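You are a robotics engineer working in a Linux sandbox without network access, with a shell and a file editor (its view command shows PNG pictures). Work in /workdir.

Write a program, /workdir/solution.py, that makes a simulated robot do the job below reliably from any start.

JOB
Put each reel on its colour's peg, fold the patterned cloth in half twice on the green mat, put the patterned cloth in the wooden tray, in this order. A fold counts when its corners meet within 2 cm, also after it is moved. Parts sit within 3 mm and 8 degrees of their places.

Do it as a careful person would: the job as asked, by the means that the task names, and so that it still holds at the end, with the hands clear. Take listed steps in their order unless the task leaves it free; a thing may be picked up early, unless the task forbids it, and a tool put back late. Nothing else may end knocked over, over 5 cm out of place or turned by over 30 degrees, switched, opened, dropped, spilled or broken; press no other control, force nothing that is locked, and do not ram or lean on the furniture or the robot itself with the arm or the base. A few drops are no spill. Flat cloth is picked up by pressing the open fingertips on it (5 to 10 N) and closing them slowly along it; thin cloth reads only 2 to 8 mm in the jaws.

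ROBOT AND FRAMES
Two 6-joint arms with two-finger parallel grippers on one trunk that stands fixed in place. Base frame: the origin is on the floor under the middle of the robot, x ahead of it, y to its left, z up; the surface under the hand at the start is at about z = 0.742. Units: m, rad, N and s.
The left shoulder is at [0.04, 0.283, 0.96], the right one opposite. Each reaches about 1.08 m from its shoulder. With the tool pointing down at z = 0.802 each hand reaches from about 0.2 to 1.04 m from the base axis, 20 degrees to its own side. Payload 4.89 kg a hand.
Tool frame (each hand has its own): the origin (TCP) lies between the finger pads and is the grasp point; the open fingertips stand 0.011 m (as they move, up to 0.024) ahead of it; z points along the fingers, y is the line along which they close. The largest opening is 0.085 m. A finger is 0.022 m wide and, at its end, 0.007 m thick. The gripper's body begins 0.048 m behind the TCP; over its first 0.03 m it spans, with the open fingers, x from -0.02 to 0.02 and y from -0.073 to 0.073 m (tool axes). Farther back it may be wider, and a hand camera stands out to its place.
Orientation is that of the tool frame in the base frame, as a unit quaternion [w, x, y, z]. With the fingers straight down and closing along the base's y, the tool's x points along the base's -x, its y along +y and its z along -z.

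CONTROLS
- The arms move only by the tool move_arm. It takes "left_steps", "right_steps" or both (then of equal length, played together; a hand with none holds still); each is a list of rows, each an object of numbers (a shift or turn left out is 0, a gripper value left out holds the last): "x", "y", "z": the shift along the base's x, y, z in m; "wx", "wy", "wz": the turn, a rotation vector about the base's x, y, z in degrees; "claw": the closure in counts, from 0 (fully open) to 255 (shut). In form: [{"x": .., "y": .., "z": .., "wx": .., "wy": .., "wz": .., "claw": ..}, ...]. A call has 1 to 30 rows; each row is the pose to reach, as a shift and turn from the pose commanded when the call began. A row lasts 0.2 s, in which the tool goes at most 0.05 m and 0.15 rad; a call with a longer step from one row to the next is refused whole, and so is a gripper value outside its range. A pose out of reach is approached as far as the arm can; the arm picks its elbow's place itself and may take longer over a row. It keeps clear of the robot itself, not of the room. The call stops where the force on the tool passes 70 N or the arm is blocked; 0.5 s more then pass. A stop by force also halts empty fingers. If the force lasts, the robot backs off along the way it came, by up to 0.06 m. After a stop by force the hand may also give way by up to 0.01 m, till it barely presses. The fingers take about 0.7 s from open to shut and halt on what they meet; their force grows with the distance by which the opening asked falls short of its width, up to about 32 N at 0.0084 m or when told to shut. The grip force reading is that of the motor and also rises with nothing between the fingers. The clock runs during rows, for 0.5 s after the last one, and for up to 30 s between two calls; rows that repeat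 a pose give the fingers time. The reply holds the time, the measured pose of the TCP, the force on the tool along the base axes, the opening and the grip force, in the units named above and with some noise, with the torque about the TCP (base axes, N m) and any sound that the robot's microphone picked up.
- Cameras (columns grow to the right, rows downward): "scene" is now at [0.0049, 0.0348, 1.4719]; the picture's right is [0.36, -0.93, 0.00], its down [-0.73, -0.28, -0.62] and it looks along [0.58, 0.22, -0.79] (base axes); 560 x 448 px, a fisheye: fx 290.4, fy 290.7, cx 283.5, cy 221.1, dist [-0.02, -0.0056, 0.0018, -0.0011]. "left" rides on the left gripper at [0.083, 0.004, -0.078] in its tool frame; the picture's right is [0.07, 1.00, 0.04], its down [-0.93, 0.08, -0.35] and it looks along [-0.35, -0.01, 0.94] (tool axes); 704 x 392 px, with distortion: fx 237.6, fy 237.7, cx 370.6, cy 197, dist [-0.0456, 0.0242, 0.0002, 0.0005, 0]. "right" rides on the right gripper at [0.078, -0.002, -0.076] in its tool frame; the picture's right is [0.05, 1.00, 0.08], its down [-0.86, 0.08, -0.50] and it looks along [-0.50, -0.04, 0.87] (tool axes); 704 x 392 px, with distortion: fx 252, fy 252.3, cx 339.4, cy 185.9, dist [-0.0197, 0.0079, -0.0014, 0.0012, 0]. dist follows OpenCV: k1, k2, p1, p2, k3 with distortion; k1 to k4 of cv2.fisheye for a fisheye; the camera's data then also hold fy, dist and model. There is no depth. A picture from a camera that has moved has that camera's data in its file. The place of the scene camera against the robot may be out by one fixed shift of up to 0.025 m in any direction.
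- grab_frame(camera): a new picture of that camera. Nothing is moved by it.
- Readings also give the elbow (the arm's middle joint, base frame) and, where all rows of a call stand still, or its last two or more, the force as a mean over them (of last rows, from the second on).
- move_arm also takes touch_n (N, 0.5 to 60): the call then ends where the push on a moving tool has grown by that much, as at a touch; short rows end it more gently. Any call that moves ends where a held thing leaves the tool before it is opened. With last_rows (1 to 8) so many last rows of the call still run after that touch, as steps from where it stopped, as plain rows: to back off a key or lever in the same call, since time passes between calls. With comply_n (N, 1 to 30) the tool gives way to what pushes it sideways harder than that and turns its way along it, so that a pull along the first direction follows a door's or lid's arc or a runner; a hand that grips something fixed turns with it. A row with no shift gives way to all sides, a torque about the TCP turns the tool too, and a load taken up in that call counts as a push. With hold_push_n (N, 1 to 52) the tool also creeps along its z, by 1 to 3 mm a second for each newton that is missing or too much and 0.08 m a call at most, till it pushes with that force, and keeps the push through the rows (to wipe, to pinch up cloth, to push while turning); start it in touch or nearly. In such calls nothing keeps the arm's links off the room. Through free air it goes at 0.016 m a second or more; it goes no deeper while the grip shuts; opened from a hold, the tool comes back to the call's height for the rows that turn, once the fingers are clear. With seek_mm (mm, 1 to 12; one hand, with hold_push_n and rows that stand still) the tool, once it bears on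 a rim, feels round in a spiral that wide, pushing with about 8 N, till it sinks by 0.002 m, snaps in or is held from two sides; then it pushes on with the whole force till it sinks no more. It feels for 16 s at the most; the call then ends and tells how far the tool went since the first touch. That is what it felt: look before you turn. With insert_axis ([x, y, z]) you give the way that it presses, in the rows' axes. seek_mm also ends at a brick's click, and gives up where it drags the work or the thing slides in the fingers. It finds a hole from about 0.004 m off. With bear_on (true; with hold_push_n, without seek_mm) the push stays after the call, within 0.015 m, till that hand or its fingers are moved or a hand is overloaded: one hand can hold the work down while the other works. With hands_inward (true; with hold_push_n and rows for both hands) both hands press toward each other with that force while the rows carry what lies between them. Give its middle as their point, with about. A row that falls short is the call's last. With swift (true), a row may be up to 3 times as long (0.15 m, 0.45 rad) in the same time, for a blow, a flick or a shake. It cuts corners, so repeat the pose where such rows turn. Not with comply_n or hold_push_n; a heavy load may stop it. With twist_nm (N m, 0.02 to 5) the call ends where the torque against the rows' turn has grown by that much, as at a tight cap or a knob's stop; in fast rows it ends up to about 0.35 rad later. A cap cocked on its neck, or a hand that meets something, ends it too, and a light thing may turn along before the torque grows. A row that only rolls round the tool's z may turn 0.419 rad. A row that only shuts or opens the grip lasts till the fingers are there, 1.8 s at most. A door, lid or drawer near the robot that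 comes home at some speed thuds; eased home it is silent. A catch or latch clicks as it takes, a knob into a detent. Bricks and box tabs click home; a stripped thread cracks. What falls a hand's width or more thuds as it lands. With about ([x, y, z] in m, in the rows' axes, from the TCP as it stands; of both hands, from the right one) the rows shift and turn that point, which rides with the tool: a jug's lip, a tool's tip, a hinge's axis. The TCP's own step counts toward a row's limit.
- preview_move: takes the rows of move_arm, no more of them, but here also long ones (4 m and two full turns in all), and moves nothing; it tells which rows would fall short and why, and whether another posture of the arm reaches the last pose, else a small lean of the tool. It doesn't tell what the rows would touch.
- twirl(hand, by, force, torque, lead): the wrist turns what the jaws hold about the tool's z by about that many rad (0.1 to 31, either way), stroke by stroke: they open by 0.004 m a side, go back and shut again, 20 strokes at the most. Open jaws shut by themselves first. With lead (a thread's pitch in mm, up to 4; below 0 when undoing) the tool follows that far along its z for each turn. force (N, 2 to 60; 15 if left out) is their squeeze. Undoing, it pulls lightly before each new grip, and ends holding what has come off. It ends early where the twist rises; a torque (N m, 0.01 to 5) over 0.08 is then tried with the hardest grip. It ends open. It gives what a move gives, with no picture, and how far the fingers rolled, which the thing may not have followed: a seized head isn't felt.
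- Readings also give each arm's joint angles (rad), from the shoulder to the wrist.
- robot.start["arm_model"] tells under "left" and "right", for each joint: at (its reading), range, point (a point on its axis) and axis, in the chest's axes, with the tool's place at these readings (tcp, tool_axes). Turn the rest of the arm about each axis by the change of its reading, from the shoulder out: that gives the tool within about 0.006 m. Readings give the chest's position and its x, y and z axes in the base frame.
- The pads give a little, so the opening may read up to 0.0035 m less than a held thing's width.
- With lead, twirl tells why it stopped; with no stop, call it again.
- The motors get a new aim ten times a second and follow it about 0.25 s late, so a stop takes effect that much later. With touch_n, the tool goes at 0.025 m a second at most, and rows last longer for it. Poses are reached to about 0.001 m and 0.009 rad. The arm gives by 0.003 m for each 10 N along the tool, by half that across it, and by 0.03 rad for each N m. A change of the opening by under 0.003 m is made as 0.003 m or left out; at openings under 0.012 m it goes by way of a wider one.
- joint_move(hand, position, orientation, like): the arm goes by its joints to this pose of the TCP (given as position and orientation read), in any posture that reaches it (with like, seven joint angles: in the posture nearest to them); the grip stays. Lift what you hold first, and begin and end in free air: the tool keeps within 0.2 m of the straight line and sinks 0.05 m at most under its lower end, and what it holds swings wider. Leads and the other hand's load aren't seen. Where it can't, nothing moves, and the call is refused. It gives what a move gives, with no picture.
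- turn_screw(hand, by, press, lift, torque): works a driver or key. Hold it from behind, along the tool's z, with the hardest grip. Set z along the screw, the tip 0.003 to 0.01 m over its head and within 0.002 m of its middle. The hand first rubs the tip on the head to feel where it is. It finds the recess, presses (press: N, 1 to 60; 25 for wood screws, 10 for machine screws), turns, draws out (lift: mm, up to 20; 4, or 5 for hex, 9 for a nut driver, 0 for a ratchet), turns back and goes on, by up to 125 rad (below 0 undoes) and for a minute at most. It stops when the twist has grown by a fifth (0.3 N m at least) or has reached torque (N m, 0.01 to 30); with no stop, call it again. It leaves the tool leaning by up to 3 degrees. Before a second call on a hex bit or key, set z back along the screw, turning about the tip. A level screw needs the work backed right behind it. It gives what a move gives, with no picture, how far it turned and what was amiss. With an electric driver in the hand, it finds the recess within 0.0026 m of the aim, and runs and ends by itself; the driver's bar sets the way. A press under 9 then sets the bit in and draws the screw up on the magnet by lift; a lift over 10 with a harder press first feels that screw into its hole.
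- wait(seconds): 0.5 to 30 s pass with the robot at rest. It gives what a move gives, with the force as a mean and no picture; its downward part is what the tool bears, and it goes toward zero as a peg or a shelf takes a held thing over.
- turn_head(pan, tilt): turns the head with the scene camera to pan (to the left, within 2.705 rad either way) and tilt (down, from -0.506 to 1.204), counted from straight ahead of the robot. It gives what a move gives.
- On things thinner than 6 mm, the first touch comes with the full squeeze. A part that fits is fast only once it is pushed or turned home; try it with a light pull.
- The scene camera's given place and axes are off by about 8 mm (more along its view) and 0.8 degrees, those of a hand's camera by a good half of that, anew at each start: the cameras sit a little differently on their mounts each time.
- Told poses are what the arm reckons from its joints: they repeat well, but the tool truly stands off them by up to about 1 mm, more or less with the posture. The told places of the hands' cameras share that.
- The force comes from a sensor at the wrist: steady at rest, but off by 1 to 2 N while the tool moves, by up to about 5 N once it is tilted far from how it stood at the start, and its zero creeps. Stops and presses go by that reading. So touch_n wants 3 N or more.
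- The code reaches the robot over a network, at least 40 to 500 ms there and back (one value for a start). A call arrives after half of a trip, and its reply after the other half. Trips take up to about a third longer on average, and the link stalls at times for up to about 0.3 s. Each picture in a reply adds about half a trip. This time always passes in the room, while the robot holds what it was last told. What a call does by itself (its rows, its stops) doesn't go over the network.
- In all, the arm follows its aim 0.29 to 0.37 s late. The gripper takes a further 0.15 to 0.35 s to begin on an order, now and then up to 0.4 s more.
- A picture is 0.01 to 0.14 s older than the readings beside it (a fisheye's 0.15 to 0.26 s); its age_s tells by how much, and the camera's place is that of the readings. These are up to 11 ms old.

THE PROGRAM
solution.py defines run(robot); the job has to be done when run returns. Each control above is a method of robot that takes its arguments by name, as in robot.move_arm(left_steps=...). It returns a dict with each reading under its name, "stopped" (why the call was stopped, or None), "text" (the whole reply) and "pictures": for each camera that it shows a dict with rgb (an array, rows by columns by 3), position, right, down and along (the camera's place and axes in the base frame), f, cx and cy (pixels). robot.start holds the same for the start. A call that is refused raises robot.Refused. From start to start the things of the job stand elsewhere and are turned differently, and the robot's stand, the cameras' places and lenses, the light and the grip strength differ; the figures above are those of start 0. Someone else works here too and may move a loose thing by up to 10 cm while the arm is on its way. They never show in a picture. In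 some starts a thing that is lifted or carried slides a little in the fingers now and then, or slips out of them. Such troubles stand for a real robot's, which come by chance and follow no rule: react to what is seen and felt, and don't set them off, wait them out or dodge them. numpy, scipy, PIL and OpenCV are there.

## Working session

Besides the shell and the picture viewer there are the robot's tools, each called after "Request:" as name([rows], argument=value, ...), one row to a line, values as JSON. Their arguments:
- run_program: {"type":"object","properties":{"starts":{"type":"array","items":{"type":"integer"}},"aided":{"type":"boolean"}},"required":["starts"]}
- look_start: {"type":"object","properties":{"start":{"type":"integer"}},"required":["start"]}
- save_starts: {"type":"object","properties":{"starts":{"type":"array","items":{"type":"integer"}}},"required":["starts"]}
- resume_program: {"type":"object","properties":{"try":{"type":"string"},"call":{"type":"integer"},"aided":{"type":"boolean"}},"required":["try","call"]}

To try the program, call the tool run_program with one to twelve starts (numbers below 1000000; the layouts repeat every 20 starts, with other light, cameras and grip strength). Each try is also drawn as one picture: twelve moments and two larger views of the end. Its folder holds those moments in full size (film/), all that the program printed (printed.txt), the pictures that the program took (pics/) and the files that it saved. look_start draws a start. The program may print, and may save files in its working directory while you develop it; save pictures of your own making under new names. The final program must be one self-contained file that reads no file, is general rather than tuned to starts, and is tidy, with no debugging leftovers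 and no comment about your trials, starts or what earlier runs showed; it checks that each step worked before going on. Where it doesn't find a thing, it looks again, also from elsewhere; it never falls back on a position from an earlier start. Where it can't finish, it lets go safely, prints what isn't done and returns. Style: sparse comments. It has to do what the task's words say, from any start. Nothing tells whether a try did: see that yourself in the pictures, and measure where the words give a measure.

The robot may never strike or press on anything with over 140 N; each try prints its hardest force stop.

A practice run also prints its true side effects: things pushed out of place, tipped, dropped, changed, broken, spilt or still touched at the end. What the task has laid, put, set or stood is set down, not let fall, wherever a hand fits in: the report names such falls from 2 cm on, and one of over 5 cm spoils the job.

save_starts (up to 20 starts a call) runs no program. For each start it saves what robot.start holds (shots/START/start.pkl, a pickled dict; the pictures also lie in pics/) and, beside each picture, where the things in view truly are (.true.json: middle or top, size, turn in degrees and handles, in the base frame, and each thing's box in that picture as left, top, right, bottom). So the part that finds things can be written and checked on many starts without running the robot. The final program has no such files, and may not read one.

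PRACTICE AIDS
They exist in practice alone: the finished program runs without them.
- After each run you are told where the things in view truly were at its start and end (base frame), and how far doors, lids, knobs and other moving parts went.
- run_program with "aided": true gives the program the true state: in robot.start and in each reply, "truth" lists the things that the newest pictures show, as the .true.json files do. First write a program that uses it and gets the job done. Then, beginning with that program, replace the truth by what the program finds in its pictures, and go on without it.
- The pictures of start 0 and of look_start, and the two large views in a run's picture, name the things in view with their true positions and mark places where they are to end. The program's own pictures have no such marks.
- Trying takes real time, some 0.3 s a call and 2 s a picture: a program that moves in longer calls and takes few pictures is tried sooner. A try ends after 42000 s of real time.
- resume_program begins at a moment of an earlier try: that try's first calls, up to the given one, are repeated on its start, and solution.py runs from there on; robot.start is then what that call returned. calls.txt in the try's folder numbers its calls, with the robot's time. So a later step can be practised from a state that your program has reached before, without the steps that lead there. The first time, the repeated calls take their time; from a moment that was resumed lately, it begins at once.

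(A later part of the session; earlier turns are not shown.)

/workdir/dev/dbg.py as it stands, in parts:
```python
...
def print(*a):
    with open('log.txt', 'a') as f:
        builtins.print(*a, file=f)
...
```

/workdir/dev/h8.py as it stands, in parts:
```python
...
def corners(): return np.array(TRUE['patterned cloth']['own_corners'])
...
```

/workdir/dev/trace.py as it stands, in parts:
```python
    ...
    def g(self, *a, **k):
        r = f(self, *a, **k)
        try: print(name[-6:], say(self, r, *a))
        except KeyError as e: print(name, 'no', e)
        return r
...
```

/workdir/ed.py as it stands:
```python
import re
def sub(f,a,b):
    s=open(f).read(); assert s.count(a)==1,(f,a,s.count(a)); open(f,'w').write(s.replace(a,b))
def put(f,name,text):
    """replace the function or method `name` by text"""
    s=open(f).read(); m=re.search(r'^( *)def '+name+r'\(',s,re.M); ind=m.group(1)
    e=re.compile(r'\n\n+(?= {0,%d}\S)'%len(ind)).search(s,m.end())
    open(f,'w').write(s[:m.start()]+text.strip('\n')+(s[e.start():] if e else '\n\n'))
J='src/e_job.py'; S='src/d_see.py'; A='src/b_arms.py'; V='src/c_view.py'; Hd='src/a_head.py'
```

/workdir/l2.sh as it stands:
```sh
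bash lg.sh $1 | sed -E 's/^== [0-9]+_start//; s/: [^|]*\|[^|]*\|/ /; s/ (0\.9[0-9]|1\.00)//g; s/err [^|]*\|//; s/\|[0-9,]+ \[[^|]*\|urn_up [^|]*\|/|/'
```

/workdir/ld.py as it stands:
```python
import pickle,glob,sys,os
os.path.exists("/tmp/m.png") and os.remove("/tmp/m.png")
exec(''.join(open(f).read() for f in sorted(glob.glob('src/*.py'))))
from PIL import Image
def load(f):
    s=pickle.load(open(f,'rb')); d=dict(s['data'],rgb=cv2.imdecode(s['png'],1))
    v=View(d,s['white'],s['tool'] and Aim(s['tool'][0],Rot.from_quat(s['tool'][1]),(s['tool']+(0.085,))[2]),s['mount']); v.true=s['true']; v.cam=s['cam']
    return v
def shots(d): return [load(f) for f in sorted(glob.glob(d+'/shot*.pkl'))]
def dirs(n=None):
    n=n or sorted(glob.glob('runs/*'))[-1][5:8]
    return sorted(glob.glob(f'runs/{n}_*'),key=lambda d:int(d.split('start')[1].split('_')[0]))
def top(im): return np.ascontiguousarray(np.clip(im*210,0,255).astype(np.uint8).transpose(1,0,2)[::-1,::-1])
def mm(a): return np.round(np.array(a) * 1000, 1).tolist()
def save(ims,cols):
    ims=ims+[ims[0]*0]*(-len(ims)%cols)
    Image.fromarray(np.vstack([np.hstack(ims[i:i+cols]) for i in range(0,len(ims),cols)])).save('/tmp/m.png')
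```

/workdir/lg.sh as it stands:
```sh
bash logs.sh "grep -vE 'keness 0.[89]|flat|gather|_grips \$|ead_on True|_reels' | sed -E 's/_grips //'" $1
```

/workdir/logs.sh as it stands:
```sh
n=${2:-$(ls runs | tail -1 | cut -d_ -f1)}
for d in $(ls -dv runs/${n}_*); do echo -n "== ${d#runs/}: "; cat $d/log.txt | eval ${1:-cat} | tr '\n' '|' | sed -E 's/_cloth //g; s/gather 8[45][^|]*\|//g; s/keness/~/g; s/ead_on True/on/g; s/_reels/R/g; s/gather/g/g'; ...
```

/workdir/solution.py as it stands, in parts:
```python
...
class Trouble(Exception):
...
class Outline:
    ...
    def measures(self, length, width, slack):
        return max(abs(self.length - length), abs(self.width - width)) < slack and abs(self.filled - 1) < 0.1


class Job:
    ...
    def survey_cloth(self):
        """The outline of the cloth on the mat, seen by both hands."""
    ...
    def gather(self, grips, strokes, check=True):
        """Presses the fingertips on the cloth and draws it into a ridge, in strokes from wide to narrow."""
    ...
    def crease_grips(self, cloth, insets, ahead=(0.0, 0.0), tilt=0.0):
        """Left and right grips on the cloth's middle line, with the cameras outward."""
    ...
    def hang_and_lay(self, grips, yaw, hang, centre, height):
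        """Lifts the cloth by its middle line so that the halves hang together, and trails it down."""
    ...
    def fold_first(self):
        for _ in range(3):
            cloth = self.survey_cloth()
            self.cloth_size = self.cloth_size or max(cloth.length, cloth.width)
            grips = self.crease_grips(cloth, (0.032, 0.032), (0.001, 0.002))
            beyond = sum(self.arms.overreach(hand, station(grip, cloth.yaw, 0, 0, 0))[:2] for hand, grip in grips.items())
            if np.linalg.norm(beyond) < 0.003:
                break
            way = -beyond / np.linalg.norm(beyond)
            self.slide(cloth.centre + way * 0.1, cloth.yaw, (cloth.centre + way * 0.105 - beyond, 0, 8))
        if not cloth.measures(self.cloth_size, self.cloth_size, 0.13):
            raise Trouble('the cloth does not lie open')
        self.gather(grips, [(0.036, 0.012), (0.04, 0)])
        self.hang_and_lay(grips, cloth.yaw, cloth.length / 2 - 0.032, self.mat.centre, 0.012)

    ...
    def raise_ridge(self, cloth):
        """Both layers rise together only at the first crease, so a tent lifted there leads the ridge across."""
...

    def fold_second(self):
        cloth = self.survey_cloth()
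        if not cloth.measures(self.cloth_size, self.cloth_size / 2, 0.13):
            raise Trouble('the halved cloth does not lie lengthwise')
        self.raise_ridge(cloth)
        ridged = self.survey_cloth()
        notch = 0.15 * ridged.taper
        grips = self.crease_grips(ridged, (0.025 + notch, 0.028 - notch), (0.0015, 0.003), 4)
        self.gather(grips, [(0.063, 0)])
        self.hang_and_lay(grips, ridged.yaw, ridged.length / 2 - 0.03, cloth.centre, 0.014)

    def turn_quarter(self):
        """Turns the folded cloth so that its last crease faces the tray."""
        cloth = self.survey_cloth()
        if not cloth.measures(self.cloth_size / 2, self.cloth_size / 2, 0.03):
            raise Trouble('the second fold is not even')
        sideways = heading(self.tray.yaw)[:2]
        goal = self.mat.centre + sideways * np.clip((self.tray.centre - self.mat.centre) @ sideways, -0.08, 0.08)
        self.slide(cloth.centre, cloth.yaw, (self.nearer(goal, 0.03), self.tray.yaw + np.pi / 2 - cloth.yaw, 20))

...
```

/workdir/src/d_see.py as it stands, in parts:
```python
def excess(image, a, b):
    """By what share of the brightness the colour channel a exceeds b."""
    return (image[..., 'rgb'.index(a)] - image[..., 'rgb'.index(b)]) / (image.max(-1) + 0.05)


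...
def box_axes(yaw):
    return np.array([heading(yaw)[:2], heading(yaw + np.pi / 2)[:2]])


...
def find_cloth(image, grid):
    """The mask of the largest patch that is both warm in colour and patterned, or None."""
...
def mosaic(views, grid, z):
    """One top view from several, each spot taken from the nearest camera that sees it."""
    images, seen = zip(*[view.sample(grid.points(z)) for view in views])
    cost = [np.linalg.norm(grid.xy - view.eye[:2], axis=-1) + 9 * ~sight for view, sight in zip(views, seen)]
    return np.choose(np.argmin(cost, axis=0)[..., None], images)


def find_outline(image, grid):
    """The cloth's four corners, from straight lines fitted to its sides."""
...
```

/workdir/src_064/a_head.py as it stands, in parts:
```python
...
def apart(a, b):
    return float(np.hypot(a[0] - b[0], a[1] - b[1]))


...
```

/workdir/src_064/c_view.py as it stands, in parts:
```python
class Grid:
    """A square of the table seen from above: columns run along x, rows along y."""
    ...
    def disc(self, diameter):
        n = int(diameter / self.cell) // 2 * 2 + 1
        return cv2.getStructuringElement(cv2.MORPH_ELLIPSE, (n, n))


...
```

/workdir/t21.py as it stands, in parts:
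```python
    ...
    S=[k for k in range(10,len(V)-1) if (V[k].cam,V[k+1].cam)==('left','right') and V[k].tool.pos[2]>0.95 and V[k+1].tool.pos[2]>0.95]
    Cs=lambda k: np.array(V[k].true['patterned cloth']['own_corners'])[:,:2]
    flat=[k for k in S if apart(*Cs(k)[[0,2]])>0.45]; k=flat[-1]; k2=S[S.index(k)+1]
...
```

Request:
run_program(starts=[1227,1228,1229,1230,1231,1234,1236,1238,1239,1241,1242,1253], aided=true)

```text
start 1227: the program ran to its end; ended at 460 s after 222 calls; force stops 0; side effects: none; picture: runs/065_start1227/film.png
truly, at the start (base frame, m): blue thread reel middle [0.631, -0.308, 0.76], turned 126.0 degrees; yellow thread reel middle [0.63, -0.049, 0.76], turned 78.0 degrees; red thread reel middle [0.637, -0.209, 0.76], turned -101.0 degrees; patterned cloth middle [0.782, 0.22, 0.741], its own corners [[0.969, 0.049, 0.741], [0.956, 0.405, 0.741], [0.596, 0.393, 0.741], [0.61, 0.034, 0.741]], 100% lying open; green mat top [0.759, 0.205, 0.74], turned 90.0 degrees; order tray top [0.805, -0.187, 0.743], turned -86.0 degrees; reel holder middle [0.56, -0.179, 0.76], turned -80.0 degrees; wooden tray middle [0.805, -0.187, 0.753], turned -86.0 degrees
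truly, at the end (base frame, m): blue thread reel middle [0.55, -0.121, 0.772], turned 84.0 degrees; yellow thread reel middle [0.561, -0.179, 0.772], turned 42.0 degrees; red thread reel middle [0.571, -0.238, 0.772], turned -149.0 degrees; patterned cloth middle [0.814, -0.19, 0.747], its own corners [[0.743, -0.098, 0.745], [0.753, -0.095, 0.743], [0.746, -0.092, 0.744], [0.747, -0.098, 0.744]], 22% lying open; green mat top [0.759, 0.205, 0.74], turned 90.0 degrees; order tray top [0.805, -0.187, 0.743], turned -86.0 degrees; wooden tray middle [0.805, -0.187, 0.753], turned -86.0 degrees; teal t-shirt middle [0.749, 0.669, 0.764], its own corners (two of the hem, then the upper outer ends) [[0.766, 0.661, 0.74], [0.732, 0.719, 0.74], [0.711, 0.756, 0.744], [0.814, 0.596, 0.739]], the middle of its top edge [0.748, 0.784, 0.74], 24% lying open; spray bottle middle [1.122, -0.193, 0.873], turned -164.0 degrees; reel holder middle [0.56, -0.179, 0.76], turned -80.0 degrees

start 1228: the program ran to its end; ended at 399 s after 222 calls; force stops 0; side effects: none; picture: runs/065_start1228/film.png
truly, at the start (base frame, m): blue thread reel middle [0.624, -0.442, 0.766], turned -121.0 degrees; yellow thread reel middle [0.612, -0.255, 0.766], turned 4.0 degrees; red thread reel middle [0.575, -0.441, 0.766], turned -9.0 degrees; patterned cloth middle [0.689, 0.089, 0.746], its own corners [[0.873, -0.085, 0.746], [0.865, 0.272, 0.746], [0.505, 0.265, 0.746], [0.513, -0.095, 0.746]], 100% lying open; green mat top [0.679, 0.07, 0.746], turned 93.0 degrees; order tray top [0.793, -0.321, 0.748], turned -81.0 degrees; reel holder middle [0.516, -0.332, 0.766], turned -92.0 degrees; wooden tray middle [0.793, -0.321, 0.758], turned -81.0 degrees
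truly, at the end (base frame, m): blue thread reel middle [0.518, -0.27, 0.778], turned -73.0 degrees; yellow thread reel middle [0.516, -0.332, 0.778], turned 44.0 degrees; red thread reel middle [0.513, -0.393, 0.778], turned 38.0 degrees; patterned cloth middle [0.797, -0.317, 0.753], its own corners [[0.704, -0.241, 0.749], [0.723, -0.237, 0.749], [0.712, -0.238, 0.749], [0.706, -0.243, 0.749]], 22% lying open; green mat top [0.679, 0.07, 0.746], turned 93.0 degrees; order tray top [0.793, -0.321, 0.748], turned -81.0 degrees; wooden tray middle [0.793, -0.321, 0.758], turned -81.0 degrees; teal t-shirt middle [0.642, 0.533, 0.769], its own corners (two of the hem, then the upper outer ends) [[0.66, 0.526, 0.745], [0.623, 0.583, 0.745], [0.599, 0.618, 0.749], [0.712, 0.464, 0.744]], the middle of its top edge [0.635, 0.648, 0.745], 24% lying open; reel holder middle [0.516, -0.332, 0.766], turned -92.0 degrees

start 1229: the program ran to its end; ended at 447 s after 240 calls; force stops 0; side effects: none; picture: runs/065_start1229/film.png
truly, at the start (base frame, m): blue thread reel middle [0.597, -0.213, 0.763], turned 74.0 degrees; yellow thread reel middle [0.635, -0.397, 0.763], turned -141.0 degrees; red thread reel middle [0.712, -0.254, 0.763], turned -41.0 degrees; patterned cloth middle [0.827, 0.021, 0.744], its own corners [[0.997, -0.167, 0.744], [1.018, 0.188, 0.744], [0.658, 0.211, 0.744], [0.637, -0.148, 0.744]], 100% lying open; green mat top [0.81, 0.024, 0.743], turned 84.0 degrees; order tray top [0.869, -0.354, 0.746], turned -91.0 degrees; reel holder middle [0.571, -0.346, 0.763], turned -95.0 degrees; glue bottle middle [0.647, 0.447, 0.829], turned -63.0 degrees; wooden tray middle [0.869, -0.354, 0.756], turned -91.0 degrees
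truly, at the end (base frame, m): blue thread reel middle [0.576, -0.286, 0.776], turned 110.0 degrees; yellow thread reel middle [0.571, -0.346, 0.776], turned -93.0 degrees; red thread reel middle [0.567, -0.406, 0.776], turned 7.0 degrees; patterned cloth middle [0.878, -0.355, 0.749], its own corners [[0.811, -0.259, 0.748], [0.819, -0.259, 0.746], [0.818, -0.253, 0.747], [0.815, -0.254, 0.747]], 23% lying open; green mat top [0.81, 0.024, 0.743], turned 84.0 degrees; order tray top [0.869, -0.354, 0.746], turned -91.0 degrees; glue bottle middle [0.647, 0.447, 0.829], turned -63.0 degrees; wooden tray middle [0.869, -0.354, 0.756], turned -91.0 degrees; teal t-shirt middle [0.847, 0.487, 0.767], its own corners (two of the hem, then the upper outer ends) [[0.864, 0.477, 0.743], [0.836, 0.539, 0.743], [0.818, 0.577, 0.747], [0.905, 0.407, 0.742]], the middle of its top edge [0.858, 0.601, 0.743], 24% lying open; spray bottle middle [1.042, 0.405, 0.876], turned -172.0 degrees

start 1230: the program ran to its end; ended at 449 s after 222 calls; force stops 0; side effects: none; picture: runs/065_start1230/film.png
truly, at the start (base frame, m): blue thread reel middle [0.705, -0.115, 0.756], turned -115.0 degrees; yellow thread reel middle [0.678, -0.184, 0.756], turned -122.0 degrees; red thread reel middle [0.709, -0.067, 0.756], turned 31.0 degrees; patterned cloth middle [0.752, 0.193, 0.737], its own corners [[0.951, 0.035, 0.736], [0.912, 0.39, 0.736], [0.554, 0.352, 0.736], [0.593, -0.005, 0.736]], 100% lying open; green mat top [0.77, 0.221, 0.736], turned 94.0 degrees; order tray top [0.914, -0.16, 0.74], turned -101.0 degrees; reel holder middle [0.601, -0.185, 0.756], turned -75.0 degrees; wooden tray middle [0.914, -0.16, 0.75], turned -101.0 degrees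; teal t-shirt middle [0.727, 0.683, 0.76], its own corners (two of the hem, then the upper outer ends) [[0.745, 0.676, 0.735], [0.707, 0.732, 0.736], [0.683, 0.767, 0.74], [0.798, 0.614, 0.735]], the middle of its top edge [0.719, 0.797, 0.736], 24% lying open
truly, at the end (base frame, m): blue thread reel middle [0.585, -0.128, 0.768], turned -151.0 degrees; yellow thread reel middle [0.601, -0.186, 0.768], turned -170.0 degrees; red thread reel middle [0.616, -0.243, 0.768], turned -78.0 degrees; patterned cloth middle [0.917, -0.171, 0.743], its own corners [[0.863, -0.068, 0.741], [0.864, -0.07, 0.74], [0.871, -0.06, 0.74], [0.858, -0.075, 0.74]], 23% lying open; green mat top [0.77, 0.221, 0.736], turned 94.0 degrees; order tray top [0.914, -0.16, 0.74], turned -101.0 degrees; wooden tray middle [0.914, -0.16, 0.75], turned -101.0 degrees; teal t-shirt middle [0.727, 0.683, 0.76], its own corners (two of the hem, then the upper outer ends) [[0.745, 0.676, 0.735], [0.707, 0.732, 0.736], [0.683, 0.767, 0.74], [0.798, 0.614, 0.735]], the middle of its top edge [0.719, 0.797, 0.736], 24% lying open; reel holder middle [0.601, -0.185, 0.756], turned -75.0 degrees

start 1231: the program ran to its end; ended at 357 s after 208 calls; force stops 0; side effects: none; picture: runs/065_start1231/film.png
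truly, at the start (base frame, m): blue thread reel middle [0.537, -0.279, 0.761], turned 87.0 degrees; yellow thread reel middle [0.49, -0.426, 0.761], turned 171.0 degrees; red thread reel middle [0.517, -0.359, 0.761], turned -63.0 degrees; patterned cloth middle [0.656, 0.022, 0.743], its own corners [[0.828, -0.165, 0.742], [0.845, 0.191, 0.742], [0.485, 0.209, 0.742], [0.469, -0.15, 0.742]], 100% lying open; green mat top [0.664, 0.051, 0.742], turned 85.0 degrees; order tray top [0.7, -0.332, 0.745], turned -99.0 degrees; wooden tray middle [0.7, -0.332, 0.756], turned -99.0 degrees; reel holder middle [0.437, -0.323, 0.761], turned -95.0 degrees
truly, at the end (base frame, m): blue thread reel middle [0.442, -0.265, 0.773], turned 141.0 degrees; yellow thread reel middle [0.437, -0.323, 0.773], turned -136.0 degrees; red thread reel middle [0.433, -0.381, 0.773], turned 15.0 degrees; patterned cloth middle [0.624, 0.049, 0.746], its own corners [[0.704, 0.133, 0.743], [0.702, 0.125, 0.742], [0.709, 0.132, 0.743], [0.703, 0.135, 0.743]], 21% lying open; green mat top [0.664, 0.051, 0.742], turned 85.0 degrees; order tray top [0.7, -0.332, 0.745], turned -99.0 degrees; wooden tray middle [0.7, -0.332, 0.756], turned -99.0 degrees; spray bottle middle [0.97, 0.375, 0.875], turned 170.0 degrees; teal t-shirt middle [0.693, 0.515, 0.766], its own corners (two of the hem, then the upper outer ends) [[0.71, 0.505, 0.741], [0.681, 0.566, 0.741], [0.663, 0.604, 0.745], [0.752, 0.436, 0.741]], the middle of its top edge [0.702, 0.629, 0.741], 24% lying open; reel holder middle [0.437, -0.323, 0.761], turned -95.0 degrees

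start 1234: the program ran to its end; ended at 395 s after 223 calls; force stops 0; side effects: none; picture: runs/065_start1234/film.png
truly, at the start (base frame, m): blue thread reel middle [0.665, -0.45, 0.759], turned 54.0 degrees; yellow thread reel middle [0.75, -0.246, 0.759], turned -2.0 degrees; red thread reel middle [0.747, -0.363, 0.759], turned -70.0 degrees; patterned cloth middle [0.871, 0.029, 0.739], its own corners [[1.057, -0.144, 0.739], [1.046, 0.213, 0.739], [0.686, 0.203, 0.739], [0.697, -0.157, 0.739]], 100% lying open; green mat top [0.845, 0.058, 0.738], turned 88.0 degrees; order tray top [0.964, -0.324, 0.741], turned -82.0 degrees; reel holder middle [0.648, -0.324, 0.759], turned -87.0 degrees; glue bottle middle [0.653, 0.46, 0.824], turned -117.0 degrees
truly, at the end (base frame, m): blue thread reel middle [0.645, -0.264, 0.771], turned 42.0 degrees; yellow thread reel middle [0.648, -0.326, 0.771], turned -50.0 degrees; red thread reel middle [0.652, -0.387, 0.771], turned -118.0 degrees; patterned cloth middle [0.973, -0.33, 0.744], its own corners [[0.895, -0.244, 0.742], [0.893, -0.248, 0.741], [0.891, -0.243, 0.742], [0.898, -0.243, 0.742]], 21% lying open; green mat top [0.845, 0.058, 0.738], turned 88.0 degrees; order tray top [0.964, -0.324, 0.741], turned -82.0 degrees; glue bottle middle [0.653, 0.46, 0.824], turned -117.0 degrees; wooden tray middle [0.964, -0.324, 0.75], turned -82.0 degrees; teal t-shirt middle [0.845, 0.522, 0.762], its own corners (two of the hem, then the upper outer ends) [[0.862, 0.514, 0.737], [0.829, 0.573, 0.738], [0.809, 0.61, 0.742], [0.909, 0.447, 0.737]], the middle of its top edge [0.847, 0.637, 0.738], 24% lying open; spray bottle middle [1.039, 0.449, 0.871], turned -45.0 degrees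; reel holder middle [0.648, -0.325, 0.759], turned -87.0 degrees

start 1236: the program ran to its end; ended at 425 s after 234 calls; force stops 0; side effects: none; picture: runs/065_start1236/film.png
truly, at the start (base frame, m): blue thread reel middle [0.678, -0.112, 0.76], turned -13.0 degrees; yellow thread reel middle [0.694, -0.024, 0.76], turned -53.0 degrees; red thread reel middle [0.661, -0.283, 0.76], turned 4.0 degrees; patterned cloth middle [0.76, 0.255, 0.741], its own corners [[0.955, 0.092, 0.741], [0.925, 0.448, 0.741], [0.566, 0.419, 0.741], [0.596, 0.061, 0.741]], 100% lying open; green mat top [0.762, 0.237, 0.741], turned 95.0 degrees; order tray top [0.858, -0.146, 0.744], turned -81.0 degrees; reel holder middle [0.606, -0.164, 0.76], turned -70.0 degrees; wooden tray middle [0.858, -0.146, 0.754], turned -81.0 degrees
truly, at the end (base frame, m): blue thread reel middle [0.586, -0.106, 0.773], turned -42.0 degrees; yellow thread reel middle [0.607, -0.164, 0.773], turned -83.0 degrees; red thread reel middle [0.628, -0.221, 0.773], turned -16.0 degrees; patterned cloth middle [0.866, -0.152, 0.747], its own corners [[0.778, -0.074, 0.745], [0.789, -0.067, 0.744], [0.786, -0.063, 0.744], [0.777, -0.082, 0.745]], 23% lying open; green mat top [0.762, 0.237, 0.741], turned 95.0 degrees; order tray top [0.858, -0.146, 0.744], turned -81.0 degrees; wooden tray middle [0.858, -0.146, 0.754], turned -81.0 degrees; teal t-shirt middle [0.709, 0.698, 0.764], its own corners (two of the hem, then the upper outer ends) [[0.727, 0.692, 0.74], [0.688, 0.747, 0.74], [0.663, 0.781, 0.744], [0.781, 0.631, 0.739]], the middle of its top edge [0.698, 0.812, 0.74], 24% lying open; spray bottle middle [0.911, 0.675, 0.873], turned 131.0 degrees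; reel holder middle [0.606, -0.164, 0.76], turned -70.0 degrees

start 1238: the program ran to its end; ended at 525 s after 234 calls; force stops 0; side effects: none; picture: runs/065_start1238/film.png
truly, at the start (base frame, m): blue thread reel middle [0.624, -0.299, 0.762], turned 177.0 degrees; yellow thread reel middle [0.695, -0.226, 0.762], turned 150.0 degrees; red thread reel middle [0.646, -0.026, 0.762], turned -31.0 degrees; patterned cloth middle [0.823, 0.25, 0.743], its own corners [[1.006, 0.075, 0.743], [0.999, 0.432, 0.743], [0.639, 0.426, 0.743], [0.646, 0.067, 0.743]], 100% lying open; green mat top [0.82, 0.226, 0.743], turned 91.0 degrees; order tray top [0.895, -0.159, 0.746], turned -78.0 degrees; reel holder middle [0.631, -0.168, 0.762], turned -88.0 degrees; wooden tray middle [0.895, -0.159, 0.756], turned -78.0 degrees
truly, at the end (base frame, m): blue thread reel middle [0.629, -0.11, 0.774], turned -159.0 degrees; yellow thread reel middle [0.631, -0.168, 0.774], turned -156.0 degrees; red thread reel middle [0.633, -0.226, 0.774], turned 16.0 degrees; patterned cloth middle [0.902, -0.165, 0.749], its own corners [[0.813, -0.082, 0.751], [0.814, -0.092, 0.746], [0.813, -0.091, 0.746], [0.814, -0.088, 0.746]], 22% lying open; green mat top [0.82, 0.226, 0.743], turned 91.0 degrees; order tray top [0.895, -0.159, 0.746], turned -78.0 degrees; wooden tray middle [0.895, -0.159, 0.756], turned -78.0 degrees; teal t-shirt middle [0.797, 0.69, 0.766], its own corners (two of the hem, then the upper outer ends) [[0.815, 0.683, 0.742], [0.78, 0.74, 0.742], [0.757, 0.776, 0.746], [0.865, 0.619, 0.741]], the middle of its top edge [0.794, 0.805, 0.742], 24% lying open; glue bottle middle [0.981, 0.641, 0.828], turned 102.0 degrees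; reel holder middle [0.631, -0.168, 0.762], turned -88.0 degrees

start 1239: the program ran to its end; ended at 697 s after 353 calls; force stops 0; side effects: none; picture: runs/065_start1239/film.png
truly, at the start (base frame, m): blue thread reel middle [0.705, -0.34, 0.764], turned -109.0 degrees; yellow thread reel middle [0.682, -0.424, 0.764], turned 121.0 degrees; red thread reel middle [0.689, -0.203, 0.764], turned 140.0 degrees; patterned cloth middle [0.831, 0.058, 0.744], its own corners [[0.99, -0.139, 0.744], [1.03, 0.215, 0.744], [0.672, 0.257, 0.744], [0.632, -0.101, 0.744]], 100% lying open; green mat top [0.818, 0.044, 0.743], turned 87.0 degrees; order tray top [0.875, -0.336, 0.746], turned -98.0 degrees; reel holder middle [0.611, -0.342, 0.764], turned -87.0 degrees
truly, at the end (base frame, m): blue thread reel middle [0.608, -0.282, 0.777], turned -154.0 degrees; yellow thread reel middle [0.611, -0.344, 0.777], turned -55.0 degrees; red thread reel middle [0.614, -0.407, 0.777], turned 92.0 degrees; patterned cloth middle [0.88, -0.343, 0.749], its own corners [[0.82, -0.242, 0.748], [0.825, -0.245, 0.746], [0.825, -0.235, 0.747], [0.819, -0.245, 0.747]], 22% lying open; green mat top [0.818, 0.044, 0.743], turned 87.0 degrees; order tray top [0.875, -0.336, 0.746], turned -98.0 degrees; wooden tray middle [0.875, -0.336, 0.756], turned -98.0 degrees; teal t-shirt middle [0.828, 0.508, 0.767], its own corners (two of the hem, then the upper outer ends) [[0.845, 0.5, 0.742], [0.814, 0.559, 0.743], [0.794, 0.597, 0.747], [0.89, 0.432, 0.742]], the middle of its top edge [0.833, 0.623, 0.743], 24% lying open; glue bottle middle [1.049, 0.436, 0.829], turned 18.0 degrees; reel holder middle [0.612, -0.344, 0.764], turned -87.0 degrees

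start 1241: the program ran to its end; ended at 491 s after 245 calls; force stops 0; side effects: none; picture: runs/065_start1241/film.png
truly, at the start (base frame, m): blue thread reel middle [0.503, -0.255, 0.756], turned -80.0 degrees; yellow thread reel middle [0.604, -0.213, 0.756], turned 123.0 degrees; red thread reel middle [0.538, -0.109, 0.756], turned -39.0 degrees; patterned cloth middle [0.608, 0.254, 0.739], its own corners [[0.822, 0.116, 0.738], [0.748, 0.465, 0.738], [0.395, 0.392, 0.738], [0.47, 0.041, 0.738]], 100% lying open; green mat top [0.623, 0.28, 0.738], turned 95.0 degrees; order tray top [0.765, -0.091, 0.741], turned -77.0 degrees; reel holder middle [0.468, -0.113, 0.756], turned -94.0 degrees; wooden tray middle [0.765, -0.091, 0.751], turned -77.0 degrees
truly, at the end (base frame, m): blue thread reel middle [0.472, -0.059, 0.767], turned -26.0 degrees; yellow thread reel middle [0.468, -0.114, 0.767], turned 177.0 degrees; red thread reel middle [0.464, -0.168, 0.767], turned 16.0 degrees; patterned cloth middle [0.773, -0.092, 0.745], its own corners [[0.685, -0.016, 0.743], [0.686, -0.016, 0.741], [0.683, -0.01, 0.742], [0.684, -0.019, 0.742]], 22% lying open; green mat top [0.623, 0.28, 0.738], turned 95.0 degrees; order tray top [0.765, -0.091, 0.741], turned -77.0 degrees; wooden tray middle [0.765, -0.091, 0.751], turned -77.0 degrees; teal t-shirt middle [0.567, 0.741, 0.762], its own corners (two of the hem, then the upper outer ends) [[0.586, 0.735, 0.737], [0.546, 0.79, 0.738], [0.521, 0.824, 0.742], [0.64, 0.675, 0.737]], the middle of its top edge [0.556, 0.856, 0.738], 24% lying open

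start 1242: the program ran to its end; ended at 473 s after 222 calls; force stops 0; side effects: none; picture: runs/065_start1242/film.png
truly, at the start (base frame, m): blue thread reel middle [0.515, -0.459, 0.754], turned 160.0 degrees; yellow thread reel middle [0.506, -0.198, 0.754], turned -67.0 degrees; red thread reel middle [0.552, -0.338, 0.754], turned -175.0 degrees; patterned cloth middle [0.733, 0.011, 0.736], its own corners [[0.907, -0.173, 0.735], [0.92, 0.183, 0.735], [0.56, 0.198, 0.735], [0.547, -0.162, 0.735]], 100% lying open; green mat top [0.72, 0.036, 0.735], turned 85.0 degrees; order tray top [0.751, -0.361, 0.738], turned -94.0 degrees; reel holder middle [0.49, -0.328, 0.754], turned -83.0 degrees; wooden tray middle [0.751, -0.361, 0.749], turned -94.0 degrees
truly, at the end (base frame, m): blue thread reel middle [0.483, -0.271, 0.766], turned 100.0 degrees; yellow thread reel middle [0.49, -0.328, 0.766], turned -121.0 degrees; red thread reel middle [0.496, -0.386, 0.766], turned 137.0 degrees; patterned cloth middle [0.756, -0.369, 0.742], its own corners [[0.688, -0.276, 0.74], [0.695, -0.273, 0.739], [0.692, -0.268, 0.739], [0.7, -0.267, 0.739]], 22% lying open; green mat top [0.72, 0.036, 0.735], turned 85.0 degrees; order tray top [0.751, -0.361, 0.738], turned -94.0 degrees; wooden tray middle [0.751, -0.361, 0.749], turned -94.0 degrees; teal t-shirt middle [0.745, 0.499, 0.759], its own corners (two of the hem, then the upper outer ends) [[0.762, 0.49, 0.734], [0.733, 0.551, 0.735], [0.714, 0.589, 0.739], [0.805, 0.421, 0.734]], the middle of its top edge [0.754, 0.614, 0.735], 24% lying open; spray bottle middle [0.964, 0.41, 0.868], turned -167.0 degrees; reel holder middle [0.49, -0.328, 0.754], turned -83.0 degrees

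start 1253: the program ran to its end; ended at 423 s after 222 calls; force stops 0; side effects: none; picture: runs/065_start1253/film.png
truly, at the start (base frame, m): blue thread reel middle [0.512, -0.167, 0.76], turned 139.0 degrees; yellow thread reel middle [0.515, -0.294, 0.76], turned -11.0 degrees; red thread reel middle [0.486, -0.4, 0.76], turned 39.0 degrees; patterned cloth middle [0.703, 0.082, 0.742], its own corners [[0.893, -0.086, 0.742], [0.874, 0.269, 0.742], [0.515, 0.252, 0.742], [0.533, -0.107, 0.742]], 100% lying open; green mat top [0.683, 0.089, 0.742], turned 85.0 degrees; order tray top [0.69, -0.302, 0.745], turned -97.0 degrees; reel holder middle [0.45, -0.286, 0.76], turned -101.0 degrees; wooden tray middle [0.69, -0.302, 0.754], turned -97.0 degrees
truly, at the end (base frame, m): blue thread reel middle [0.461, -0.231, 0.772], turned -173.0 degrees; yellow thread reel middle [0.449, -0.286, 0.772], turned 43.0 degrees; red thread reel middle [0.438, -0.341, 0.772], turned 87.0 degrees; patterned cloth middle [0.698, -0.307, 0.747], its own corners [[0.653, -0.2, 0.746], [0.644, -0.202, 0.745], [0.644, -0.197, 0.745], [0.651, -0.203, 0.746]], 23% lying open; green mat top [0.683, 0.089, 0.742], turned 85.0 degrees; order tray top [0.69, -0.302, 0.745], turned -97.0 degrees; wooden tray middle [0.69, -0.302, 0.754], turned -97.0 degrees; teal t-shirt middle [0.714, 0.552, 0.765], its own corners (two of the hem, then the upper outer ends) [[0.731, 0.542, 0.741], [0.702, 0.604, 0.741], [0.684, 0.642, 0.745], [0.773, 0.473, 0.74]], the middle of its top edge [0.724, 0.666, 0.741], 24% lying open; spray bottle middle [1.009, -0.379, 0.874], turned -51.0 degrees; reel holder middle [0.45, -0.286, 0.76], turned -101.0 degrees
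```

```bash
cd /workdir && bash lg.sh | sed -E 's/^== [0-9]+_start//; s/ (0\.9[0-9]|1\.00)//g; s/\|[0-9,]+ \[[^|]*\|urn_up [^|]*\|/|/'
```

```text
1227: 362,177,354,174 f1 0,-2 1,-2|175,358,177,358 f1 2,1 2,1|171,306,174,294 f1 2,0 0,-1|172,170,173,144 [-3,7 -4,6 1,6] MAX 7 top 23|END [-10,-3 -6,-3 -7,3] MAX 10 top 26|
1228: 361,177,355,173 f1 -1,-1 -2,-1|175,359,181,355 f1 0,-1 1,-3|172,305,178,305 f1 2,-2 -4,-8|182,169,172,151 [-3,17 -6,18 -1,9] MAX 18 top 24|END [-19,-4 -17,-6 -11,-1] MAX 19 top 24|
1229: 362,175,356,177 f1 -5,-2 -1,-3|179,359,177,355 f1 1,-4 2,-1|172,326,178,300 f1 0,-3 3,-2|176,174,176,153 [-2,4 3,3 5,0] MAX 8 top 18|END [-8,0 -4,5 -1,6] MAX 9 top 23|
1230: 363,178,356,174 f1 -2,-3 3,-3|177,361,176,356 f1 3,-2 3,3|174,318,173,301 f1 4,-2 3,2|174,176,176,148 [10,-1 1,1 14,-3] MAX 14 top 16|END [-1,2 -6,-5 7,10] MAX 19 top 26|
1231: 362,178,356,176 f1 -4,-1 -4,-1|178,359,180,359 f1 0,-4 1,-4|169,319,180,301 f1 -2,-1 6,-4|175,163,176,131 [2,8 1,10 7,7] MAX 10 top 19|Not done: second fold, cloth in the tray (the second fold is not even).|let_go |END [2,8 1,10 7,7] MAX 10 top 19|
1234: t 0,0,32 [0.2, -0.7, -0.2]|362,180,355,174 f1 -2,-3 2,-3|174,361,178,355 f1 2,-3 3,2|175,327,178,290 f1 3,-1 6,1|173,176,172,147 [3,1 8,-5 7,1] MAX 9 top 19|END [2,4 5,5 -2,5] MAX 7 top 21|
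1236: 361,181,356,172 f1 1,-1 1,-1|174,359,179,355 f1 2,1 2,1|181,320,174,286 f1 3,1 2,-1|176,181,176,146 [0,5 -6,5 8,1] MAX 14 top 16|END [-11,-7 -12,-15 -3,4] MAX 21 top 22|
1238: 359,179,357,178 f1 4,0 1,-1|179,355,174,356 f1 -1,4 0,2|179,281,176,311 f1 0,4 -2,-2|177,172,177,155 [7,2 7,-1 4,-1] MAX 7 top 15|END [-1,10 0,4 -1,1] MAX 11 top 23|
1239:    STOP 134.9 stopped in row 3 (right hand): the held thing left the tool; the commanded pose is now the measured one|361,177,357,174 f1 1,0 -2,0|176,355,183,355 f1 0,0 1,-3|175,313,180,290 f1 1,-1 2,-4|177,172,176,152 [5,2 2,2 12,0] MAX 12 top 19|END [-5,3 -6,0 0,10] MAX 11 top 23|
1241: 362,177,354,176 f1 -2,-1 -3,-2|179,358,177,356 f1 0,-2 1,-3|173,288,177,295 f1 2,-2 0,-5|177,180,175,146 [-1,3 -2,4 7,2] MAX 9 top 16|END [-1,0 -2,-3 -3,6] MAX 9 top 25|
1242: 359,178,357,173 f1 0,0 -3,-1|175,357,182,355 f1 0,0 0,-3|172,284,178,309 f1 0,0 0,-4|173,177,171,147 [3,2 5,-1 2,5] MAX 6 top 26|END [-7,-3 5,6 -3,5] MAX 15 top 24|
1253: 363,177,356,175 f1 -2,-2 0,-3|176,360,178,356 f1 2,-3 3,0|171,310,175,291 f1 2,-2 5,0|170,169,175,159 [7,-9 4,-8 11,-3] MAX 11 top 22|END [9,2 7,-1 0,5] MAX 9 top 18|
```

```bash
cd /workdir && cat > t22.py <<'EOF'
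import re,glob,sys,numpy as np
B=[];E=[]
for r in sys.argv[1:]:
    for f in sorted(glob.glob(f'runs/{r}_*/log.txt')):
        t=open(f).read(); m=re.findall(r'\[(-?\d+),(-?\d+) (-?\d+),(-?\d+) (-?\d+),(-?\d+)\] MAX',t)
        if 'urn_up' in t and 'END' in t: B.append(list(map(int,m[-2]))); E.append(list(map(int,m[-1])))
B=np.array(B);E=np.array(E);ok=abs(E-B).max(1)<16
for n,a in (('before',B[ok]),('end',E[ok]),('diff',(E-B)[ok])): print(n,len(a),a.mean(0).round(1),a.std(0).round(1))
print(np.corrcoef((E-B)[ok].T).round(1)); print([round(np.polyfit(B[ok,k],(E-B)[ok,k],1)[0],2) for k in range(6)])
EOF
python3 t22.py 060 064 065; python3 t22.py 060 061 062 064 065 | head -3; python3 -c "
from PIL import Image
im=Image.open('runs/065_start1239/film.png'); print(im.size); im.save('/tmp/m.png')"
```

```text
before 35 [-2.1  2.9  0.1  2.6 -0.7  5.8] [7.3 7.6 6.4 5.5 4.4 4.2]
end 35 [-3.4  1.4 -0.1  0.7 -1.2  4.7] [7.3 5.3 7.  5.  4.5 3.5]
diff 35 [-1.2 -1.5 -0.2 -1.9 -0.5 -1.1] [3.9 5.2 2.9 3.2 1.6 2.3]
[[ 1.   0.8  0.4  0.2  0.  -0.1]
 [ 0.8  1.   0.1  0.5  0.1  0.2]
 [ 0.4  0.1  1.   0.4  0.4  0.3]
 [ 0.2  0.5  0.4  1.   0.5  0.8]
 [ 0.   0.1  0.4  0.5  1.   0.6]
 [-0.1  0.2  0.3  0.8  0.6  1. ]]
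[np.float64(-0.14), np.float64(-0.49), np.float64(-0.01), np.float64(-0.25), np.float64(-0.05), np.float64(-0.3)]
before 54 [-1.8  4.4  1.2  4.1  0.2  6.4] [7.9 7.2 7.9 5.8 5.  4.8]
end 54 [-2.9  2.6  1.2  1.8 -0.2  5. ] [7.7 5.7 8.4 5.5 5.  4.1]
diff 54 [-1.2 -1.7 -0.1 -2.3 -0.4 -1.4] [4.2 4.9 3.2 3.5 1.7 2.5]
(1280, 1000)
```

View /tmp/m.png

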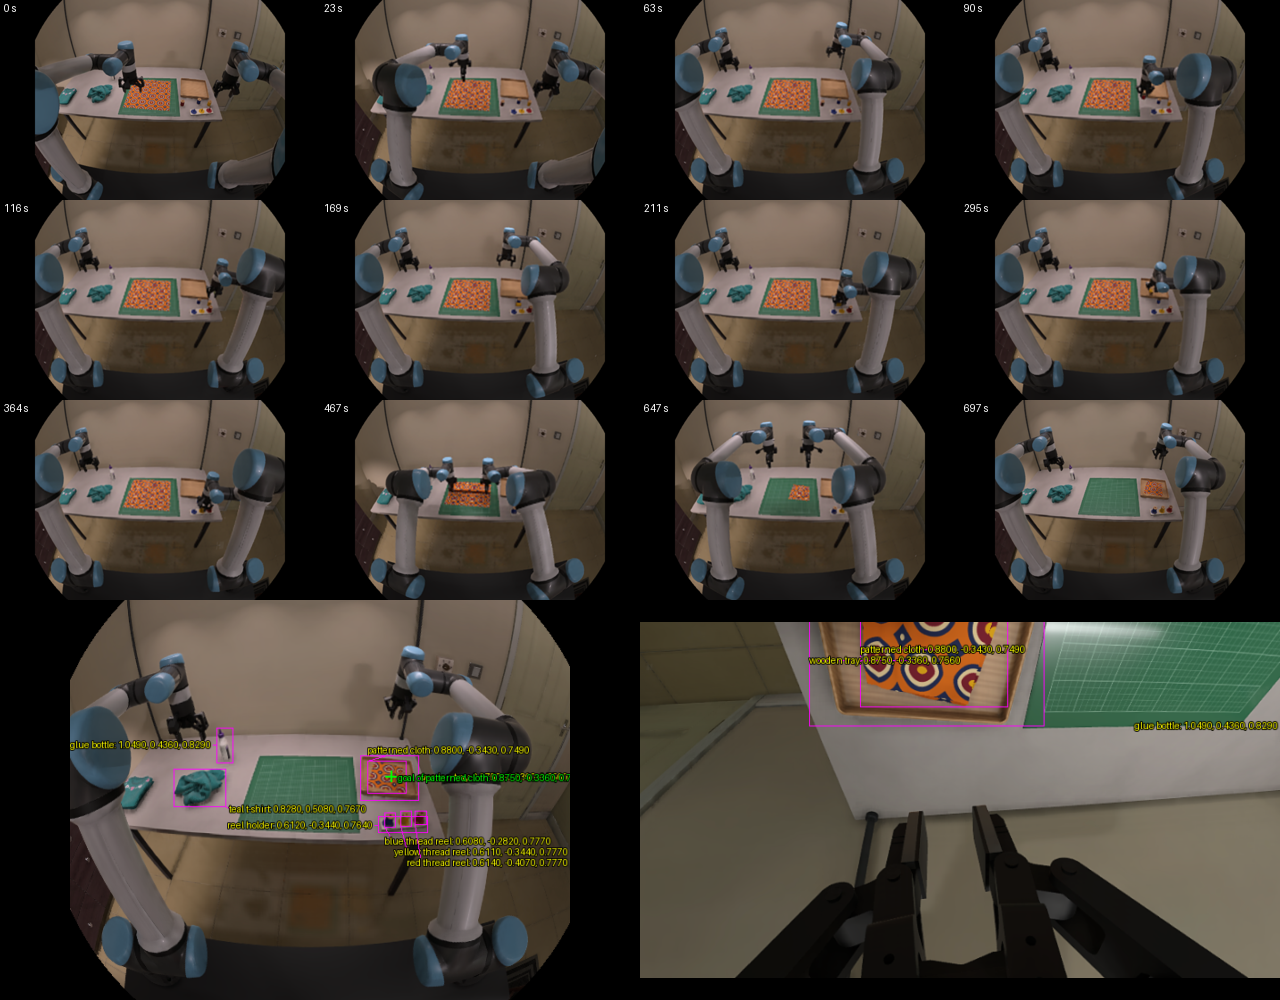

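```bash
cd /workdir && cat > t23.py <<'EOF'
from ld import *
R=[]
for run in sys.argv[1:]:
  for d in dirs(run):
    V=shots(d)
    S=[k for k in range(10,len(V)-1) if (V[k].cam,V[k+1].cam)==('left','right') and V[k].tool.pos[2]>0.95 and V[k+1].tool.pos[2]>0.95]
    Cs=lambda k: np.array(V[k].true['patterned cloth']['own_corners'])[:,:2]
    k=[k for k in S if apart(*Cs(k)[[0,2]])>0.2][-1]; k2=S[S.index(k)+1]
    m=V[k].true['green mat']['top']; g=Grid(m,0.36,0.0015); o=find_outline(mosaic(V[k:k+2],g,m[2]+0.003),g); C=Cs(k); A=box_axes(o.yaw); D=Cs(k2)
    half=lambda C: (C[0]+C[3]-C[1]-C[2])/2@A.T
    fl,nl,nr,fr=o.corners@A.T
    r=[*half(D),half(C)[1],(fl-nl)[1],(fr-nr)[1],(o.middle['left']-C.mean(0))@A[0],o.taper]
    R.append((int(run),int(d.split('start')[1]),*mm(r)))
R=np.array(R); np.save('/tmp/R.npy',R); np.set_printoptions(suppress=True,linewidth=150)
print('x y | true shear, seen left, seen right, mid err, taper')
for sel in (np.isin(R[:,0],(61,62)),~np.isin(R[:,0],(61,62))):
    Q=R[sel,2:]
    if len(Q): print(len(Q),Q.mean(0).round(1),Q.std(0).round(1)); print(np.corrcoef(Q.T).round(2)[:3])
EOF
python3 t23.py 060 061 062 064 065
```

```text
x y | true shear, seen left, seen right, mid err, taper
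20 [ 4.5  1.4  1.4  3.2  8.4 -0.6  6.2] [ 7.6  7.9  4.3  7.2  8.5  1.1 19.4]
[[ 1.   -0.54 -0.02  0.17  0.09 -0.4   0.53]
 [-0.54  1.    0.43  0.09  0.1   0.51 -0.3 ]
 [-0.02  0.43  1.    0.72  0.66  0.72 -0.16]]
36 [ 0.2  0.9  1.4  3.2  7.8 -0.4 -4.7] [ 5.   5.1  3.4  6.3  5.7  1.1 19. ]
[[ 1.   -0.62 -0.22 -0.09 -0.16 -0.49  0.38]
 [-0.62  1.    0.63  0.38  0.36  0.35 -0.03]
 [-0.22  0.63  1.    0.68  0.63  0.47  0.16]]
```

```bash
cd /workdir && cat > t23.py <<'EOF'
from ld import *
R=[]
for run in sys.argv[1:]:
  for d in dirs(run):
    V=shots(d)
    S=[k for k in range(10,len(V)-1) if (V[k].cam,V[k+1].cam)==('left','right') and V[k].tool.pos[2]>0.95 and V[k+1].tool.pos[2]>0.95]
    Cs=lambda k: np.array(V[k].true['patterned cloth']['own_corners'])[:,:2]
    k=[k for k in S if apart(*Cs(k)[[0,2]])>0.2][-1]; k2=S[S.index(k)+1]
    m=V[k].true['green mat']['top']; g=Grid(m,0.36,0.0015); im=mosaic(V[k:k+2],g,m[2]+0.003); o=find_outline(im,g); C=Cs(k); A=box_axes(o.yaw); D=Cs(k2)
    P=g.xy[(excess(im,'r','g')>0.15)&(excess(im,'r','b')>0.3)&(cv2.dilate(np.uint8(find_cloth(im,g)),g.disc(0.016))>0)]
    half=lambda C: (C[0]+C[3]-C[1]-C[2])/2@A.T
    T=[]
    for i,j in ((0,3),(1,2)):
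        c=o.corners[i]; u=c-o.corners[j]; u/=np.linalg.norm(u); n=np.array([-u[1],u[0]]); Q=P[abs((P-c)@n)<0.02]
        T.append(c+u*np.sort((Q-c)@u)[-5:].mean())
    T=np.array(T)
    r=[*half(D),half(C)[1],(o.middle['left']-C.mean(0))@A[0],(T[0]-T[1])@A[1],(o.middle['left']-T.mean(0))@A[0],o.taper]
    R.append((int(run),int(d.split('start')[1]),*mm(r)))
R=np.array(R); np.save('/tmp/R.npy',R); np.set_printoptions(suppress=True,linewidth=150)
print('x y | true shear, mid err, seen shear, seen mid, taper')
for sel in (np.isin(R[:,0],(61,62)),~np.isin(R[:,0],(61,62)),R[:,0]>63):
    Q=R[sel,2:]
    if not len(Q): continue
    print(len(Q),Q.mean(0).round(1),Q.std(0).round(1)); print(np.corrcoef(Q.T).round(2)[:3])
    X=np.c_[Q[:,[4,6]],np.ones(len(Q))]; c=np.linalg.lstsq(X,Q[:,:2],rcond=None)[0]; print('fit',c.T.round(2).tolist(),(Q[:,:2]-X@c).std(0).round(1))
EOF
python3 t23.py 060 061 062 064 065
```

```text
x y | true shear, mid err, seen shear, seen mid, taper
20 [ 4.5  1.4  1.4 -0.6  1.7 -0.   6.2] [ 7.6  7.9  4.3  1.1  5.1  0.2 19.4]
[[ 1.   -0.54 -0.02 -0.4   0.01 -0.23  0.53]
 [-0.54  1.    0.43  0.51  0.32  0.45 -0.3 ]
 [-0.02  0.43  1.    0.72  0.9   0.34 -0.16]]
fit [[0.03, 0.21, 3.2], [0.49, -0.12, 1.29]] [6.5 7.1]
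36 [ 0.2  0.9  1.4 -0.4  1.4  0.  -4.7] [ 5.   5.1  3.4  1.1  4.2  0.1 19. ]
[[ 1.   -0.62 -0.22 -0.49 -0.09 -0.17  0.38]
 [-0.62  1.    0.63  0.35  0.46  0.02 -0.03]
 [-0.22  0.63  1.    0.47  0.84 -0.1   0.16]]
fit [[-0.19, 0.11, 0.96], [0.59, -0.03, -0.06]] [4.5 4.5]
24 [-1.3  2.3  1.6 -0.3  1.2  0.1 -9.9] [ 3.6  4.4  2.8  1.1  2.7  0.2 16.9]
[[ 1.   -0.62 -0.49 -0.6  -0.18 -0.18  0.26]
 [-0.62  1.    0.65  0.37  0.4  -0.07 -0.03]
 [-0.49  0.65  1.    0.64  0.71 -0.17  0.17]]
fit [[-0.34, 0.07, -0.28], [0.71, -0.03, 1.09]] [3.4 4. ]
```

```bash
cd /workdir && cat > /tmp/e.py <<'EOF'
from ed import *
put(J,'fold_second','''
    def fold_second(self):
        cloth = self.survey_cloth()
        if not cloth.measures(self.cloth_size, self.cloth_size / 2, 0.13):
            raise Trouble('the halved cloth does not lie lengthwise')
        if cloth.length > self.cloth_size - 0.035:
            self.raise_ridge(cloth)
            cloth = self.survey_cloth()
        notch = 0.15 * cloth.taper
        grips = self.crease_grips(cloth, (0.025 + notch, 0.028 - notch), (0.0007, 0.003), 4)
        self.gather(grips, [(0.063, 0)])
        self.hang_and_lay(grips, cloth.yaw, cloth.length / 2 - 0.03, cloth.centre, 0.014)
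''')
sub(J,"cloth.measures(self.cloth_size / 2, self.cloth_size / 2, 0.03)","cloth.measures(self.cloth_size / 2 - CREASE_ALLOWANCE, self.cloth_size / 2, 0.035)")
sub(Hd,"HUES = ","CREASE_ALLOWANCE = 0.02\nHUES = ")
sub(S,"abs(self.filled - 1) < 0.1\n","abs(self.filled - 1) < 0.14\n")
sub(J,"(0.032, 0.032), (0.001, 0.002)","(0.032, 0.032), (0.0007, 0.0017)")
EOF
PYTHONPATH=. python3 /tmp/e.py; cat src/*.py > solution.py; awk 'length>120{print FILENAME":"FNR": "$0}' src/*.py; python3 -m pycodestyle --max-line-length=120 solution.py 2>&1 | head; python3 -m pyflakes solution.py 2>&1 | head -3; python3 - <<'EOF'
import re
s=open('/workdir/solution.py').read()
for m in re.finditer(r'(\n+)(class|def) (\w+)',s):
    if len(m.group(1))!=3: print('blank lines',m.group(3),len(m.group(1))-1)
print(repr(s[-30:]))
EOF
```

```text
src/d_see.py:181:     return colour_masks(view.sample(np.array([[seat + heading(turn) * 0.0175 for turn in turns]]))[0])[colour].mean() > 0.6
src/e_job.py:204:             views = [self.look_from('right', centre + (x, 0), 0.3, down(0, lean)) for x, lean in ((-0.05, 0), (0.05, 15))]
src/e_job.py:262:                 self.arms.move(*[(dict.fromkeys(hands, Aim(opening=opening)), 1) for opening in openings], hold_push_n=6)
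src/e_job.py:274:                 raised = {hand: Aim(at(places[hand], arms.pose(hand).pos[2] + 0.006), grips[hand].rot) for hand in grips}
src/e_job.py:279:         self.arms.move(*[({hand: station(grip, yaw, ahead, height, lean, *opening) for hand, grip in grips.items()}, rows)
src/e_job.py:326:             beyond = sum(self.arms.overreach(hand, station(grip, cloth.yaw, 0, 0, 0))[:2] for hand, grip in grips.items())
src/e_job.py:355:         left, right = ({hand: grip} for hand, grip in self.crease_grips(cloth, (0.035, 0.04), (-0.002, 0.002), 8).items())
src/e_job.py:400:         self.sweep(grips, yaw, *[rear_tip(ahead, level + rise, 12, rows, opening) for ahead, rise, rows, opening in way])
python3.13: No module named pycodestyle
python3.13: No module named pyflakes
'robot):\n    Job(robot).work()\n'
```

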